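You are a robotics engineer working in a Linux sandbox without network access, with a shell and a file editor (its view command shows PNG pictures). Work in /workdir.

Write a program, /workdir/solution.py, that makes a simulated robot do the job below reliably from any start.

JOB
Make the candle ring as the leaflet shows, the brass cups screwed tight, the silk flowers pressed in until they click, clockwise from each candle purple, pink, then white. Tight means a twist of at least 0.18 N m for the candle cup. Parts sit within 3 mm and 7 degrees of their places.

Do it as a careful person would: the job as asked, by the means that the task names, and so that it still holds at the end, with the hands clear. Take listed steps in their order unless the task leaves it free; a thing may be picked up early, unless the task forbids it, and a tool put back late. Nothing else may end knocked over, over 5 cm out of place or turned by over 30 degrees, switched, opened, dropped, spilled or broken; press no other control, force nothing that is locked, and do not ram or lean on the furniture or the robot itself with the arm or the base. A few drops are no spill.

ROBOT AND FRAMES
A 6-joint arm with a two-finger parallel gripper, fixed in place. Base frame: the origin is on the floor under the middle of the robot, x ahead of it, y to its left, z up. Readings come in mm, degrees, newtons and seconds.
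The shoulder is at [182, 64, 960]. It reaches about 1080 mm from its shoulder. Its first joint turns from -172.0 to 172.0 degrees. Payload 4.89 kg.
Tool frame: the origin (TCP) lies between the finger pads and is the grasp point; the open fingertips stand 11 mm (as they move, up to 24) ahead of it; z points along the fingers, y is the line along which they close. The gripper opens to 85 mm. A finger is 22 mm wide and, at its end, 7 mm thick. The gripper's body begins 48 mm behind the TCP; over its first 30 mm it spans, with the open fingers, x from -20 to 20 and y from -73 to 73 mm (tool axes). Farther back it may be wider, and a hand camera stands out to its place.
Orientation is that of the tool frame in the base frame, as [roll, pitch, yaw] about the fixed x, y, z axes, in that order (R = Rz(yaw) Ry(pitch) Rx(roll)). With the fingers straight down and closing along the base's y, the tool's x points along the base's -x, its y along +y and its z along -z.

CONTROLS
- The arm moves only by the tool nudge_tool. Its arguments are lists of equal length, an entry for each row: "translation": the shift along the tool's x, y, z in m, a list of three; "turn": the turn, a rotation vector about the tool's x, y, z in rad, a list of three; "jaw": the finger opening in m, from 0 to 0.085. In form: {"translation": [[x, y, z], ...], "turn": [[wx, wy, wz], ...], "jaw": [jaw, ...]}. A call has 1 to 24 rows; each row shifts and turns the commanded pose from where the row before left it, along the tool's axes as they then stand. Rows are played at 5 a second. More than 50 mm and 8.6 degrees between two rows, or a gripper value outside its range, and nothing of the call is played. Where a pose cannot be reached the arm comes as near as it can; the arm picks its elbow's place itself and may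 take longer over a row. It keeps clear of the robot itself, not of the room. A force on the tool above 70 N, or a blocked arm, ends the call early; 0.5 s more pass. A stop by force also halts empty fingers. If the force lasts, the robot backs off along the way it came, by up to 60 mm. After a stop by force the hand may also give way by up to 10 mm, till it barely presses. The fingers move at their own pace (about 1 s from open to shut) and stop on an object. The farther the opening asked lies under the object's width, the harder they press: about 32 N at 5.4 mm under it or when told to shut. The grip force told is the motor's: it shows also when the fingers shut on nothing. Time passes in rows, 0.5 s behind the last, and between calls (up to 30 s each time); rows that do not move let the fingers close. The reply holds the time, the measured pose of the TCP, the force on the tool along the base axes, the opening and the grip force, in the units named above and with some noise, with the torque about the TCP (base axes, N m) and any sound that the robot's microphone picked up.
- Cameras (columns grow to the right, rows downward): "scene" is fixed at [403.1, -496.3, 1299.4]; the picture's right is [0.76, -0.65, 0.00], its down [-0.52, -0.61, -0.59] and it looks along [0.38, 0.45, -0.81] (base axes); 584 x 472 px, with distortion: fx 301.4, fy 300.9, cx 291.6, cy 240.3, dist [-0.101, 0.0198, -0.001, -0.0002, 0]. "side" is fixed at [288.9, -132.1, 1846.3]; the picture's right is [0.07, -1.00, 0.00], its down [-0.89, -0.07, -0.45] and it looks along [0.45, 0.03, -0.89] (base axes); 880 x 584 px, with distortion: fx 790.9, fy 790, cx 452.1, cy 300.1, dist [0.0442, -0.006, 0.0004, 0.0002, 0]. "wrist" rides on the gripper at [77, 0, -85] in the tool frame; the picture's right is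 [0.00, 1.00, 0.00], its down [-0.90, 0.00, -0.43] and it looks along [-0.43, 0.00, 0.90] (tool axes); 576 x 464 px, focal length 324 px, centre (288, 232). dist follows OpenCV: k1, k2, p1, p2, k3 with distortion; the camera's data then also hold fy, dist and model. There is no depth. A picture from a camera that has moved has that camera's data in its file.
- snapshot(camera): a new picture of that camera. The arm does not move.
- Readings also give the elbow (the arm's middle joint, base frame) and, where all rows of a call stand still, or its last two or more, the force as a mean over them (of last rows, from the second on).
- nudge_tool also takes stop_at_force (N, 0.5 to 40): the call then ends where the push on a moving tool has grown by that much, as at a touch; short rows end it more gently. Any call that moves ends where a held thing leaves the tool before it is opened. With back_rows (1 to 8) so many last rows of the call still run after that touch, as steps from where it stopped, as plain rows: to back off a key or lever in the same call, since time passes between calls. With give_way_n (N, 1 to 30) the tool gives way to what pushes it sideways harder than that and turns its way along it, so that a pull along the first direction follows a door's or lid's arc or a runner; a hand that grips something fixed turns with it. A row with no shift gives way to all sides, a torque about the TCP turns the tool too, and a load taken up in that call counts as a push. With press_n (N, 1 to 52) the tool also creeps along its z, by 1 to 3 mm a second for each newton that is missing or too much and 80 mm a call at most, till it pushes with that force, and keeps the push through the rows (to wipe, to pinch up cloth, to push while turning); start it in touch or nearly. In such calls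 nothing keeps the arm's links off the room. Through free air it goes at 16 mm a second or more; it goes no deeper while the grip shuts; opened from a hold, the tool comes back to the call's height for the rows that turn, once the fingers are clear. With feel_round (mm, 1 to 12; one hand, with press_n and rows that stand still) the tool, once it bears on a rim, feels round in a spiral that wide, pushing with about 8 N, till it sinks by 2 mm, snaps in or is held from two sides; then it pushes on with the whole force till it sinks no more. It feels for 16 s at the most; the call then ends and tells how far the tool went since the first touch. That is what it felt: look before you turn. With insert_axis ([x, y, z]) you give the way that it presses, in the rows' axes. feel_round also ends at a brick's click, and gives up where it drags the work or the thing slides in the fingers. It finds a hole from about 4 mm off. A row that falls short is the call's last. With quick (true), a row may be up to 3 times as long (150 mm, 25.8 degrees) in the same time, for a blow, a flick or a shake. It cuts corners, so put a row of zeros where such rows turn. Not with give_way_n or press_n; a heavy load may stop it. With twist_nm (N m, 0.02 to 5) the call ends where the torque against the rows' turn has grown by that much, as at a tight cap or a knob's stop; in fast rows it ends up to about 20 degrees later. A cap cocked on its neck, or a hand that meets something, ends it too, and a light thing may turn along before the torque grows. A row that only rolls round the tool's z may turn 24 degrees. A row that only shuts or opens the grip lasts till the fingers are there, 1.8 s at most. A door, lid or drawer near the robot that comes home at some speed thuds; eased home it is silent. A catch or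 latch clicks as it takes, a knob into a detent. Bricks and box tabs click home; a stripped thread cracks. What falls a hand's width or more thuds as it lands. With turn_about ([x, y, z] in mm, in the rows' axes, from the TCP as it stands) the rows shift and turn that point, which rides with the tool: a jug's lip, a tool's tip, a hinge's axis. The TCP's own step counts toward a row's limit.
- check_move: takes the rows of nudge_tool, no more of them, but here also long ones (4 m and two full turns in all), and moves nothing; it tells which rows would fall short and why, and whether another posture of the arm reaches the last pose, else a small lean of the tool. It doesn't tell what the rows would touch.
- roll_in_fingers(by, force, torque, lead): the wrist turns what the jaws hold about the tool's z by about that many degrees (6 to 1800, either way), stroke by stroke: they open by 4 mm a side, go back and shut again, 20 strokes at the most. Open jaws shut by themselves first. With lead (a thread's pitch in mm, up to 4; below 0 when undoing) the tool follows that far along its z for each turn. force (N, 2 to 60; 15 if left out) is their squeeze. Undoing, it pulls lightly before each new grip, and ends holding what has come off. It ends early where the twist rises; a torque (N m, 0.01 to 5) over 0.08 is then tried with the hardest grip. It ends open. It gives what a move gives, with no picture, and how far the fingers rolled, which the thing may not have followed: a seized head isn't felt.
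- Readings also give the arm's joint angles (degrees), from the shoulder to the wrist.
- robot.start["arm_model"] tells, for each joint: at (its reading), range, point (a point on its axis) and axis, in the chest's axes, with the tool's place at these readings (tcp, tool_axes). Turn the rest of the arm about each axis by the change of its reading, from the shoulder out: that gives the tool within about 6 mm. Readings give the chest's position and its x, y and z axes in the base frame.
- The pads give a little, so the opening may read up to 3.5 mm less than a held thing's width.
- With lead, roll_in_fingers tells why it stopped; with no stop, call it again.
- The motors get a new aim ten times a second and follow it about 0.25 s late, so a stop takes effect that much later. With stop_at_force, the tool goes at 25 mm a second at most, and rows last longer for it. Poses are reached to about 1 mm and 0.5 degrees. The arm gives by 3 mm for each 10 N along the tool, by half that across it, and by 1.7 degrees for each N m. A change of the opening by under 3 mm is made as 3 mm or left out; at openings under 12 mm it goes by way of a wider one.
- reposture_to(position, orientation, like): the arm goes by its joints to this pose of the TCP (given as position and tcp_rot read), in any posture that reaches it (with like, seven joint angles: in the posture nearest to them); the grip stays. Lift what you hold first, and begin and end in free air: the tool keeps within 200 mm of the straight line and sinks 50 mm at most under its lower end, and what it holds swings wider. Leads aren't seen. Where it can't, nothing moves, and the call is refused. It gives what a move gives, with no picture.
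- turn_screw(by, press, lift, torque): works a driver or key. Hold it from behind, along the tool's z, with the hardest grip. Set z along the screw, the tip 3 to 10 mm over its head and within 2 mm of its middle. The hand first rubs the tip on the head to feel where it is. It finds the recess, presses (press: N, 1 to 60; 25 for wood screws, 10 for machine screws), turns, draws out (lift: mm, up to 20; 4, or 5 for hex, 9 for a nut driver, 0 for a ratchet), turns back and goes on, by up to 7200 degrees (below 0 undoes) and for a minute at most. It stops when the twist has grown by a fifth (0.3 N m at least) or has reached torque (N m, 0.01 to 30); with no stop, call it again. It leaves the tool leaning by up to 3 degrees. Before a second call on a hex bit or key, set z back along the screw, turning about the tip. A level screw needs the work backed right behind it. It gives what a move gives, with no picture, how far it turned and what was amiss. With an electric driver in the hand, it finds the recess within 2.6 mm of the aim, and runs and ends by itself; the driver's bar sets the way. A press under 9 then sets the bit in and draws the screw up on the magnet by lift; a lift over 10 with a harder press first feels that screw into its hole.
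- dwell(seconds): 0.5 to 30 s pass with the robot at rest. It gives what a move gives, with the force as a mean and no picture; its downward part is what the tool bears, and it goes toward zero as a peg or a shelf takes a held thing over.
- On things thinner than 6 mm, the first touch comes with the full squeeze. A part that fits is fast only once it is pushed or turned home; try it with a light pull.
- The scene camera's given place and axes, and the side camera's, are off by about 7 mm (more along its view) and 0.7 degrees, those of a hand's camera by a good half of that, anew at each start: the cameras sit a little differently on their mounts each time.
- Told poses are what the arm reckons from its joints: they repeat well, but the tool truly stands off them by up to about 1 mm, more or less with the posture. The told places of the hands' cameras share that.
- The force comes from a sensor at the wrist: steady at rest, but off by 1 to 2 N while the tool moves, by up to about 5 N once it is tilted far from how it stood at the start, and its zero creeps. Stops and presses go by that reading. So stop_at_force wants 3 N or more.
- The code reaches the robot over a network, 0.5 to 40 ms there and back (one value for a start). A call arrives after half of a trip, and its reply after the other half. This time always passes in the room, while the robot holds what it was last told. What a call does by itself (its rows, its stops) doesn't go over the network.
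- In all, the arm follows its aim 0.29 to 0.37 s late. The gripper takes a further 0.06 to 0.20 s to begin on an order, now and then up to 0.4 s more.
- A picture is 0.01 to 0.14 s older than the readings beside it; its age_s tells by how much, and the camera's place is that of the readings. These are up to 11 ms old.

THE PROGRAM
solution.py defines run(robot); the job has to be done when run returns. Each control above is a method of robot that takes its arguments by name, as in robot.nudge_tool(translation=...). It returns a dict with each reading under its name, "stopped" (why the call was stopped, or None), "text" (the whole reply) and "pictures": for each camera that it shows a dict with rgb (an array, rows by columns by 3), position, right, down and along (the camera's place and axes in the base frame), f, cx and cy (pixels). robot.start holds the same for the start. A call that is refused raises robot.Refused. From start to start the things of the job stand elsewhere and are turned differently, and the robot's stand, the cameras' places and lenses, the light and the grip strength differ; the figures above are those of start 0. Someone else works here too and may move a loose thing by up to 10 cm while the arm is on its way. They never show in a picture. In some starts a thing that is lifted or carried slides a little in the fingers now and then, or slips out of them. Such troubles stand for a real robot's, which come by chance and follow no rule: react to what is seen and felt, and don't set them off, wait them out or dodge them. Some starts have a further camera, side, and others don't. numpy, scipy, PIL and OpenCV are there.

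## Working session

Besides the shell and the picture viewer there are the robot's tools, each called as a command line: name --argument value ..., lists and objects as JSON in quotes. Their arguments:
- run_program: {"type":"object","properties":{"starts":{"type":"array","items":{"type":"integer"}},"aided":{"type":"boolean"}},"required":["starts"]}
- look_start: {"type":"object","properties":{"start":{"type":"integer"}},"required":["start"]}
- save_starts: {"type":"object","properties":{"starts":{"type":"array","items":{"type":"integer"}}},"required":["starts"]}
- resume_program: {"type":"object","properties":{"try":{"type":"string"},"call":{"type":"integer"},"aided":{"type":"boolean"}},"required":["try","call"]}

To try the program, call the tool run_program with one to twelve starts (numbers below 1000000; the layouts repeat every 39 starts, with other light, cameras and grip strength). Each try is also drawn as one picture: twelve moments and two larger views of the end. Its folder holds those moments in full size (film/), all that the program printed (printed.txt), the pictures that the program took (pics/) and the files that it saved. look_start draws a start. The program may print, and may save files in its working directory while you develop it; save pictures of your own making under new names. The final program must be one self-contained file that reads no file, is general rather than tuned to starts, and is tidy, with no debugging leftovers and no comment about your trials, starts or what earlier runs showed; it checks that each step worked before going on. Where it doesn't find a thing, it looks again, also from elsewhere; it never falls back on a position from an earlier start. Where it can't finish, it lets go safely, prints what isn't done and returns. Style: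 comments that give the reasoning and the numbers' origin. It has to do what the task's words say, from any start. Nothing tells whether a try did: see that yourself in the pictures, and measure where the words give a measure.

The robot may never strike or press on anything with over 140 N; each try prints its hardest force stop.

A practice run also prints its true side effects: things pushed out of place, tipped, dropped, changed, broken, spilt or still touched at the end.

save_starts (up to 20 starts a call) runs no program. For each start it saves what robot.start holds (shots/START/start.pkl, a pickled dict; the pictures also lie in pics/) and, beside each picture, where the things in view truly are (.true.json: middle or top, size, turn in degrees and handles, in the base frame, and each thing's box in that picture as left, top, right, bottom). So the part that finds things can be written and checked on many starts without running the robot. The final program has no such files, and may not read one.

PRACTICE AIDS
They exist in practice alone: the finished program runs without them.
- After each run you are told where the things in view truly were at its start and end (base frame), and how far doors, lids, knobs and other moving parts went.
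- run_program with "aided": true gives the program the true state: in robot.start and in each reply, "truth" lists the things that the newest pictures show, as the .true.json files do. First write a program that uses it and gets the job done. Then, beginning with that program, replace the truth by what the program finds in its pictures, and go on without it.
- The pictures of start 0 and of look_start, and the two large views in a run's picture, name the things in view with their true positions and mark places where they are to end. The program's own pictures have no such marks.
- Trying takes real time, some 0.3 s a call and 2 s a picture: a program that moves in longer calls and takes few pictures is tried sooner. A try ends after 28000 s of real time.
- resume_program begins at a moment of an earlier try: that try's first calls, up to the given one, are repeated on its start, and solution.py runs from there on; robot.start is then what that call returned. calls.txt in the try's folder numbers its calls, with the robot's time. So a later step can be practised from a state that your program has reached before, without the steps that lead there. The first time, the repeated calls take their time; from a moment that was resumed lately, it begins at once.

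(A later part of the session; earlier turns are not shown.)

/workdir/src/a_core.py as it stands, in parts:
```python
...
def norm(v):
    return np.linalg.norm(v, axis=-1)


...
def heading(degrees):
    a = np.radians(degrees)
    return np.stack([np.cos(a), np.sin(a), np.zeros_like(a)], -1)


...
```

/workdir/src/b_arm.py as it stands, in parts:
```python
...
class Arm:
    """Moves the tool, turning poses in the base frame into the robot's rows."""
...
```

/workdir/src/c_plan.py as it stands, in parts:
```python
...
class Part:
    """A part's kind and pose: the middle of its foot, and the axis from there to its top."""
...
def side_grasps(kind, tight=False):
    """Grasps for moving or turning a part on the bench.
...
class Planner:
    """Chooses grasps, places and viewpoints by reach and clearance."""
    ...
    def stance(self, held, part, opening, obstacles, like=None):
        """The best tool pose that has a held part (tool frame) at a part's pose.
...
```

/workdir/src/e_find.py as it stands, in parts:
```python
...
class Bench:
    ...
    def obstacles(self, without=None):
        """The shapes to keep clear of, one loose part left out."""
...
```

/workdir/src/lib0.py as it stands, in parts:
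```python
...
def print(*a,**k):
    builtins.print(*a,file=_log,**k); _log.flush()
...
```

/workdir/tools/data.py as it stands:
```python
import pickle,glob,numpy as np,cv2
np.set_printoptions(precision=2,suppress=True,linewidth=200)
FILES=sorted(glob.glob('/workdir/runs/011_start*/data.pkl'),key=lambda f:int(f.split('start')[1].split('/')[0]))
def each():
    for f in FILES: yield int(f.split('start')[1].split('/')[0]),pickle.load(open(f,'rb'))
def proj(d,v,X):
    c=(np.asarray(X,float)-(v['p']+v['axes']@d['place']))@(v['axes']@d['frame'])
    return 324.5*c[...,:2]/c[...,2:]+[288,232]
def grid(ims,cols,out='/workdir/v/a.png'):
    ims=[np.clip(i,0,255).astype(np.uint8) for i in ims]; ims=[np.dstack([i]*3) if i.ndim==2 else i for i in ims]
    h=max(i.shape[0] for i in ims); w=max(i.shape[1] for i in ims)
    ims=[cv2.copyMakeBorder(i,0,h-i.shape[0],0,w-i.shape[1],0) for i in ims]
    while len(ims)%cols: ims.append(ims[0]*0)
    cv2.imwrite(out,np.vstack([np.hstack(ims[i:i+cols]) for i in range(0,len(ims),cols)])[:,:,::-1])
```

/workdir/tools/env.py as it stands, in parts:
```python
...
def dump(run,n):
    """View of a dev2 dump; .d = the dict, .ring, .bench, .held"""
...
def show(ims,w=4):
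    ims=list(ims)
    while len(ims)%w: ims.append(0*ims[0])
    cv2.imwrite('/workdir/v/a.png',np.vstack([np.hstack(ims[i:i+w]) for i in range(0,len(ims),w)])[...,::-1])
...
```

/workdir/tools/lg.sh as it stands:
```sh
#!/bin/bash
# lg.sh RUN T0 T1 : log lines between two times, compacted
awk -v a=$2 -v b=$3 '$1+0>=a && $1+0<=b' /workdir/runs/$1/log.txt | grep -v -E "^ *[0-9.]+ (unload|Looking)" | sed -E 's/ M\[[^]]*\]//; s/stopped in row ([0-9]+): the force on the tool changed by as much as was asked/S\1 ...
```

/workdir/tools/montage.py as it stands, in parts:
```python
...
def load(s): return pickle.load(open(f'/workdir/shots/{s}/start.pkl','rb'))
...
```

View /workdir/v/a.png

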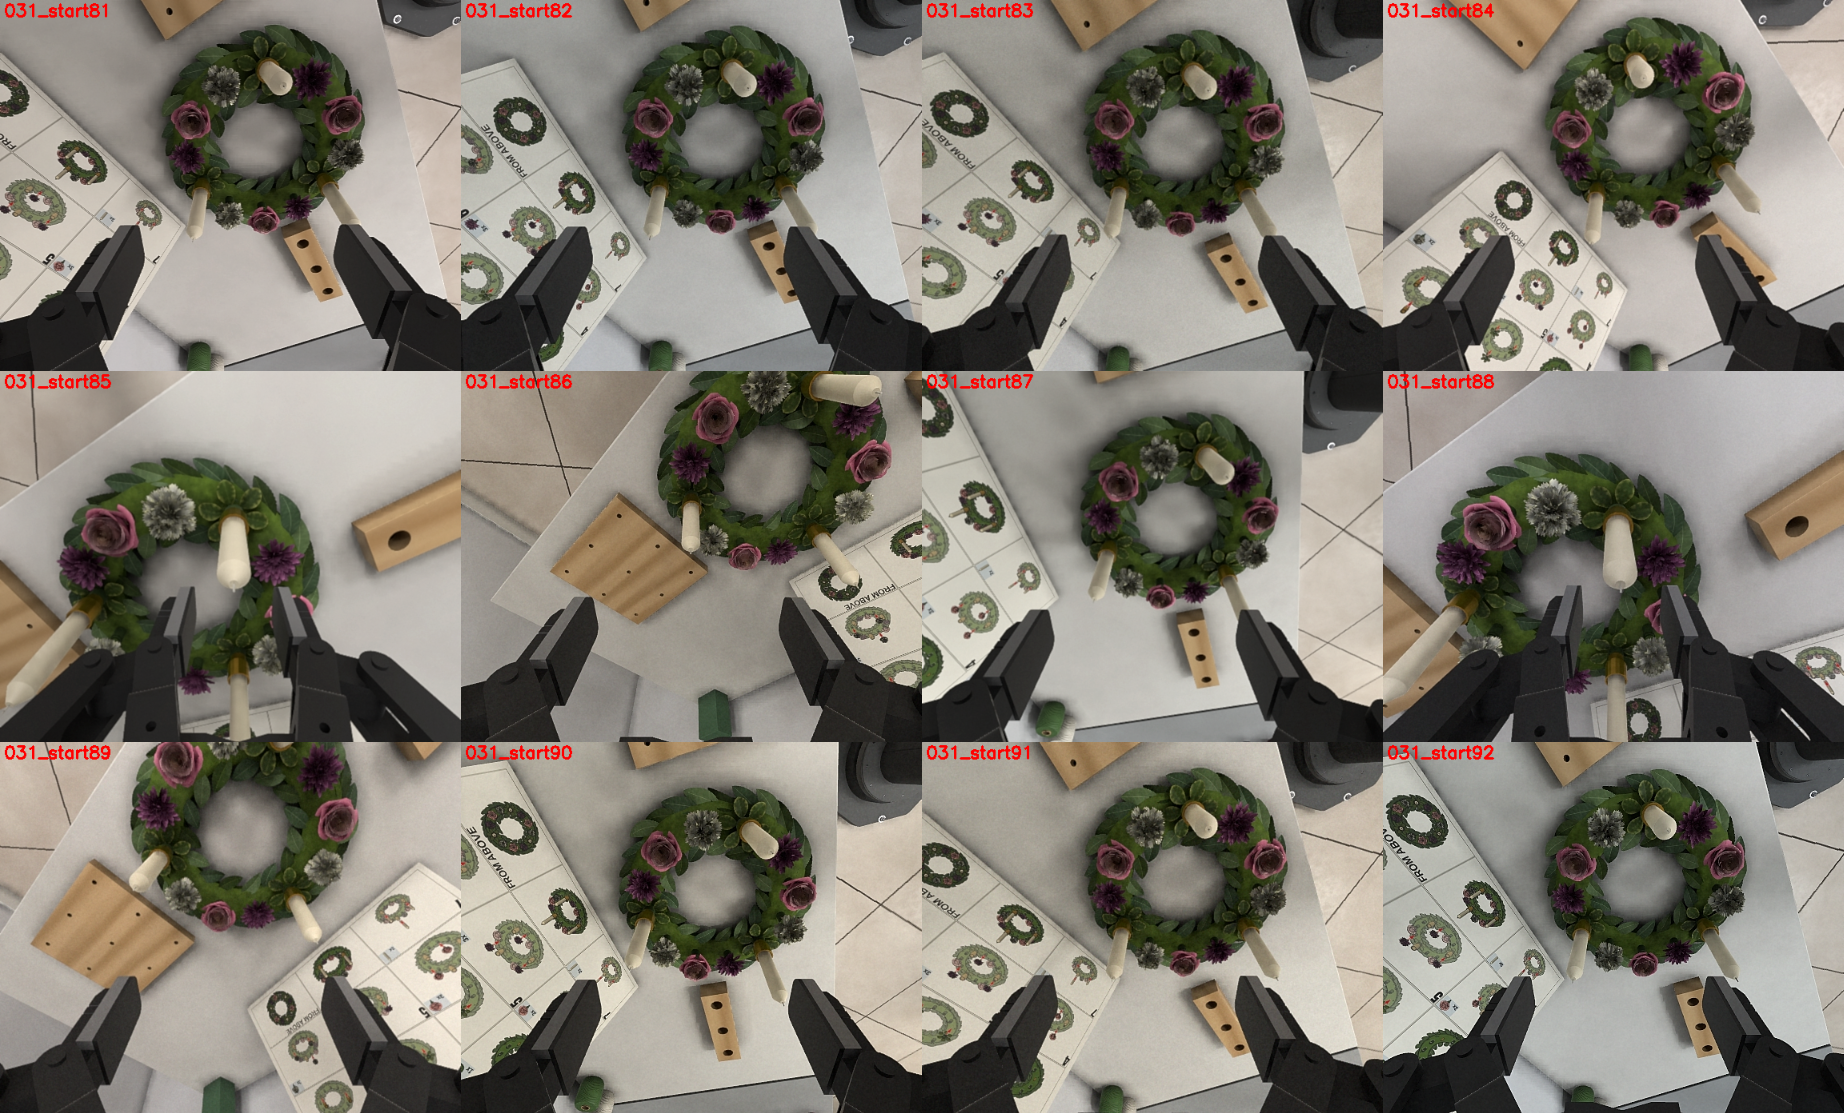

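View /workdir/runs/031_start90/film.png

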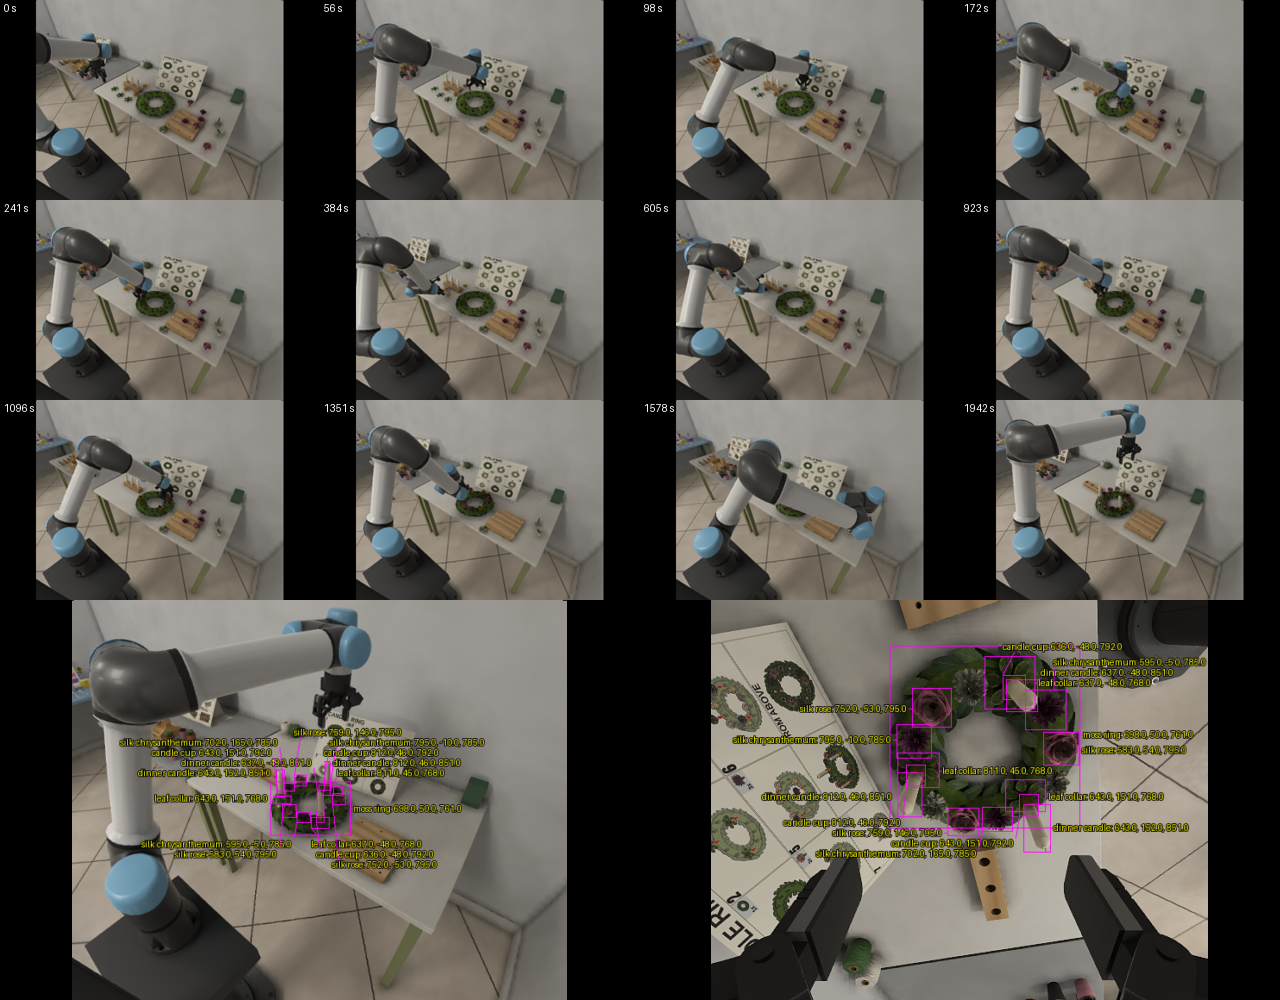

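```bash
cd /workdir && for d in runs/031_start{86,88,90,92}; do grep -E -B6 "Looking again" $d/log.txt | grep -v -E "  ! |^--|track|rise" | sed -E 's/recentre \(<([a-z]+) (\[[^]]*\])[^>]*>/rec \2/; s/M\[[^]]*\]//; s/inspect \(<[^>]*>\)/inspect/; s/regrasp.*->/regrasp/; s/stopped in row ([0-9]+): the force.*/S\1/' | tr -s ' ' | cut -c1-150 | tail -n 8 | sed "s/^/${d#runs/031_start} /"; done; echo; tools/lg.sh 031_start90 253 400 250 | grep -E "survey|fit \(|regrasp|pick" | sed -E 's/[0-9.]+<(candle|pink|purple|white)[^>]*>//g' | cut -c1-260;  tools/lg.sh 031_start86 138 165 900 | grep survey | grep -o "[0-9.]*<collar[^>]*>";  tools/lg.sh 031_start92 147 175 900 | grep survey | grep -o "[0-9.]*<collar[^>]*>"
cat > /tmp/a.py <<'E'
exec(open('tools/env.py').read())
ims=[]
for s in (81,84,87,88,90,92):
    v=dump(f'031_start{s}',8); ims.append((v.rgb*1.1).clip(0,255).astype(np.uint8)[::-1,::-1][130:464,40:560].copy())
show([cv2.resize(i,None,fx=1.25,fy=1.25,interpolation=cv2.INTER_CUBIC) for i in ims],3)
E
python /tmp/a.py
```

```text
86  125.2 fit (collar [673.27 305.33 745.6 ] (V18 V19 V20)) -> ([0.74 0.7 0.58] <collar [673.3 306.3 739.6] t0.0 y0>) 
86  125.2 inspect -> <collar [673.3 306.3 739.6] t0.0 y0> V20 
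86  129.7 rec [673.3 306.3 739.6] (V21)) -> ([0.83] <collar [673.3 306.6 739.6] t0.0 y0>) 
86  138.5 Looking again: the fingers did not close on the collar.
88  243.1 rec [505.9 353.2 754.6] (V30)) -> ([0.84] <cup [504.6 353.5 754.6] t90.0 y-18>) 
88  253.7 reply [538.2 340.2 804.5] F[1.4, -0.8, 1.2] w0.0 ['stopped in row 4: the held thing left the tool']
88  253.7 Looking again: the cup is not in the fingers as meant.
88  541.8 fit (cup [612.67 149.55 758.92] (V49 V50)) -> ([0.9 0.87] <cup [612.2 149.6 740.6] t0.0 y0>) 
88  541.8 inspect -> <cup [612.2 149.6 740.6] t0.0 y0> V50 
88  545.3 rec [612.2 149.6 740.6] (V51)) -> ([0.85] <cup [612.2 149.6 740.6] t0.0 y0>) 
88  558.7 reply [611.6 149.8 814.9] F[-0.7, -0.6, 0.8] w0.0 ['stopped in row 4: the held thing left the tool']
88  558.7 Looking again: the cup is not in the fingers as meant.
90  242.9 unload () -> None [642.4 148. 793.7] F[1.1, 0.9, 0.4] w21.3 ['S6
90  245.8 fit_part (collar 8) -> None 
90  253.9 fit (cup [680.29 255.87 753.4 ] (V30 V31)) -> ([0.92 0.93] <cup [669.3 241.6 753.4] t90.0 y53>) 
90  253.9 inspect -> <cup [669.3 241.6 753.4] t90.0 y53> V31 
90  253.9 Looking again: no room to take the cup.
92  132.8 fit (collar [504.41 314.06 745.7 ] (V18 V19 V20)) -> ([0.71 0.69 0.52] <collar [504.7 313.6 739.7] t0.0 y0>) 
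92  132.8 inspect -> <collar [504.7 313.6 739.7] t0.0 y0> V20 
92  136.9 rec [504.7 313.6 739.7] (V21)) -> ([0.73] <collar [503.9 313.6 739.7] t0.0 y0>) 
92  147.2 Looking again: the fingers did not close on the collar.

 253.9 fit (cup [680.29 255.87 753.4 ] (V30 V31)) -> ([0.92 0.93] <cup [669.3 241.6 753.4] t90.0 y53>) 
 253.9 ! regrasp (<cup [669.3 241.6 753.4] t90.0 y53> <cup [813.4 47. 773.4] t0.0 y0> ([623.41 268.37 739.4 ] [623.41 343.37 739.4 ] [ 638.41 -421.63 739.4 ] [653.41 448.37 739.4 ]) ) no room to take the cup
 277.8 survey ((V32 V33 V34 V35 V36 V37) ) -> False V38    0.78<cup [669.9 241.1 753.4] t90.0 y54> 0.75<cup [679.9 370.4 753.4] t90
 299.6 survey ((V32 V33 V34 V35 V36 V37) ) -> True V45    0.75<cup [668. 241.8 753.4] t90.0 y48> 0.78<cup [824.4 295.8 753.4] t90.0
 313.4 fit (cup [680.01 255.14 753.4 ] (V46 V47)) -> ([0.91 0.86] <cup [668.8 242. 753.4] t90.0 y50>) 
 313.4 regrasp (<cup [668.8 242. 753.4] t90.0 y50> <cup [812.5 46.1 773.4] t0.0 y0> ([637.51 297.64 739.4 ] [ 637.51 -422.36 739.4 ] [652.51 447.64 739.4 ] [622.51 372.64 739.4 ]) ) -> (<G sl-90 w28> <cup [653.1 288.6 753.4] t90.0 y150>) [7.0s]
 344.3 pick (<cup [668.8 242. 753.4] t90.0 y50> <G sl-90 w28>) w28.0 held <cup [-17.1 -0. 21.9] t89.9 y0> 
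 370.8 fit (cup [638.02 297.63 753.29] (V49 V50)) -> ([0.83 0.87] <cup [653.5 290.4 753.4] t90.0 y149>) 
 370.8 regrasp (<cup [653.5 290.4 753.4] t90.0 y149> <cup [812.5 46.1 773.4] t0.0 y0> ([637.51 297.64 739.4 ] [ 637.51 -422.36 739.4 ] [652.51 447.64 739.4 ] [622.51 372.64 739.4 ]) ) -> (<G sl48 w28> <cup [637.5 297.6 739.4] t0.0 y0>) 
 397.1 pick (<cup [653.5 290.4 753.4] t90.0 y149> <G sl48 w28>) w27.2 held <cup [17.5 0.1 36.1] t132.3 y-180> 
0.76<collar [641.8 224.6 739.6] t0.0 y0>
0.70<collar [875.3 402.6 739.6] t0.0 y0>
0.81<collar [664.6 478.8 739.7] t0.0 y0>
0.78<collar [525.1 245.3 739.7] t0.0 y0>
```

View /workdir/v/a.png

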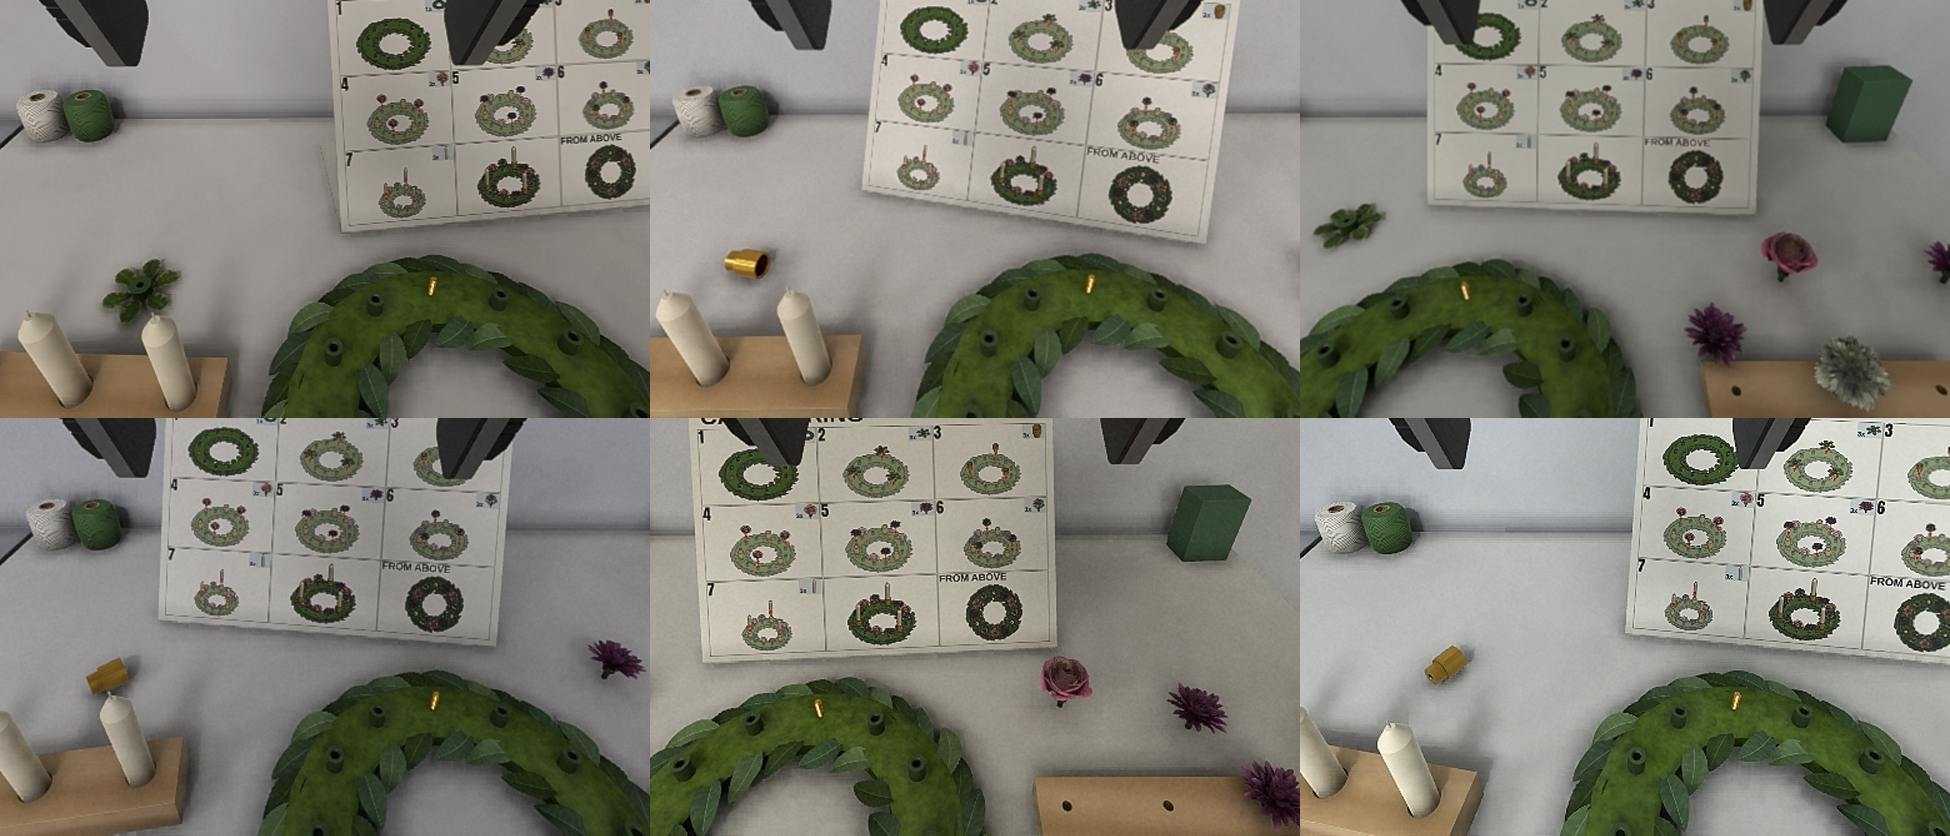

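```bash
cd /workdir && cat > /tmp/r3.py <<'E'
exec(open('tools/env.py').read())
from types import SimpleNamespace
import time
arm=Arm(SimpleNamespace(start=pickle.load(open('shots/12/start.pkl','rb')))); pl=Planner(arm); K=arm.kinematics
ims=[]
for n,foot,yaw in ((31,[669.3,241.6,753.4],53),(47,[668.8,242,753.4],50)):
    v=dump('031_start90',n); b=v.bench; old=min([p for p in b.parts if p.kind=='cup'],key=lambda p:norm(p.foot-foot))
    part=Part('cup',foot,heading(yaw)); o=b.obstacles(old)
    print('holders',[(h[0].round(),round(h[1]),h[2].round(),h[3]) for h in b.holders],v.ring.centre)
    for tight in (False,True):
        r=[(pl.stance(g.part,part,g.opening,o).room,np.degrees(np.arctan2(-g.part.axis[0],-g.part.axis[2])),g.width,g.part.foot.round()) for g in side_grasps('cup',tight)]
        print(n,tight,[(round(a,1),round(s),w) for a,s,w,f in sorted(r,key=lambda x:-x[0])[:8]])
    ims.append(v.rgb*1.2)
show(ims,2)
E
python /tmp/r3.py; sed -n '/def side_grasps/,/if kind == "collar"/p' src/c_plan.py | tail -8
```

```text
holders [(array([ 651., -255.,    0.]), 90, array([106., 107.]), np.float64(759.398129424769)), (array([742., 358.,   0.]), 88, array([112.,  38.]), np.float64(771.398129424769))] [698.41  48.37 739.4 ]
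31 False [(np.float64(-8.8), -90, 36), (np.float64(-10.9), -90, 36), (np.float64(-19.8), -144, 28), (np.float64(-22.1), -150, 28), (np.float64(-22.3), 138, 28), (np.float64(-22.3), -138, 28), (np.float64(-23.6), -132, 28), (np.float64(-23.6), 132, 28)]
31 True [(np.float64(-5.4), -138, 28), (np.float64(-5.9), -144, 28), (np.float64(-6.0), 96, 28), (np.float64(-6.0), -96, 28), (np.float64(-6.5), 90, 28), (np.float64(-6.5), -90, 28), (np.float64(-6.9), 84, 28), (np.float64(-6.9), -84, 28)]
holders [(array([ 651., -255.,    0.]), 0, array([107., 106.]), np.float64(759.398129424769)), (array([745., 358.,   0.]), 88, array([113.,  36.]), np.float64(771.398129424769))] [697.51  47.64 739.4 ]
47 False [(np.float64(1.2), -90, 36), (np.float64(-0.7), -90, 36), (np.float64(-10.0), 126, 28), (np.float64(-10.0), -126, 28), (np.float64(-10.4), -138, 28), (np.float64(-11.2), 120, 28), (np.float64(-11.2), -120, 28), (np.float64(-11.3), 102, 28)]
47 True [(np.float64(9.7), 90, 28), (np.float64(9.7), -90, 28), (np.float64(9.2), 84, 28), (np.float64(9.2), -84, 28), (np.float64(8.7), 78, 28), (np.float64(7.5), 72, 28), (np.float64(7.1), 102, 28), (np.float64(7.1), -102, 28)]
            return [Grasp(kind, height, width, slant, depth - 3 - 2 * (depth > 6), 8.5, aside)
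                    for slant in both_ways(slants) for aside in asides]
        return [Grasp(kind, height, width, slant, depth, gap) for slant in both_ways(slants)]

    if kind == "cup":
        return (across(24, 28, range(0, 181, 6), 5, 12)
                + [Grasp(kind, 18, 36, slant, 5, 14, endwise=True) for slant in (90, -90)])
    if kind == "collar":[ WARN:0@2.672] global loadsave.cpp:1063 imwrite_ Unsupported depth image for selected encoder is fallbacked to CV_8U.
```

```bash
cd /workdir && ls && wc -l src/*.py && cat build.sh
```

```text
build.sh
pics
runs
shots
solution.py
src
src_014
src_015
src_022
src_025
src_028
src_031
start0
tools
v
   228 src/a_core.py
   188 src/b_arm.py
   383 src/c_plan.py
   373 src/d_see.py
    28 src/dev.py
    70 src/dev2.py
    77 src/dev3.py
    16 src/e1.py
    33 src/e2.py
    33 src/e3.py
    34 src/e4.py
    37 src/e5.py
    27 src/e6.py
    41 src/e7.py
    25 src/e8.py
   443 src/e_find.py
   467 src/f_job.py
    76 src/lib0.py
    35 src/x1.py
    45 src/x2.py
    17 src/x3.py
    13 src/x4.py
  2689 total
#!/bin/bash
# ./build.sh [extra files...]  -> solution.py
cd /workdir; cat src/a_core.py src/b_arm.py src/c_plan.py src/d_see.py src/e_find.py src/f_job.py "$@" > solution.py; python -c "import ast;ast.parse(open('solution.py').read())"
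```

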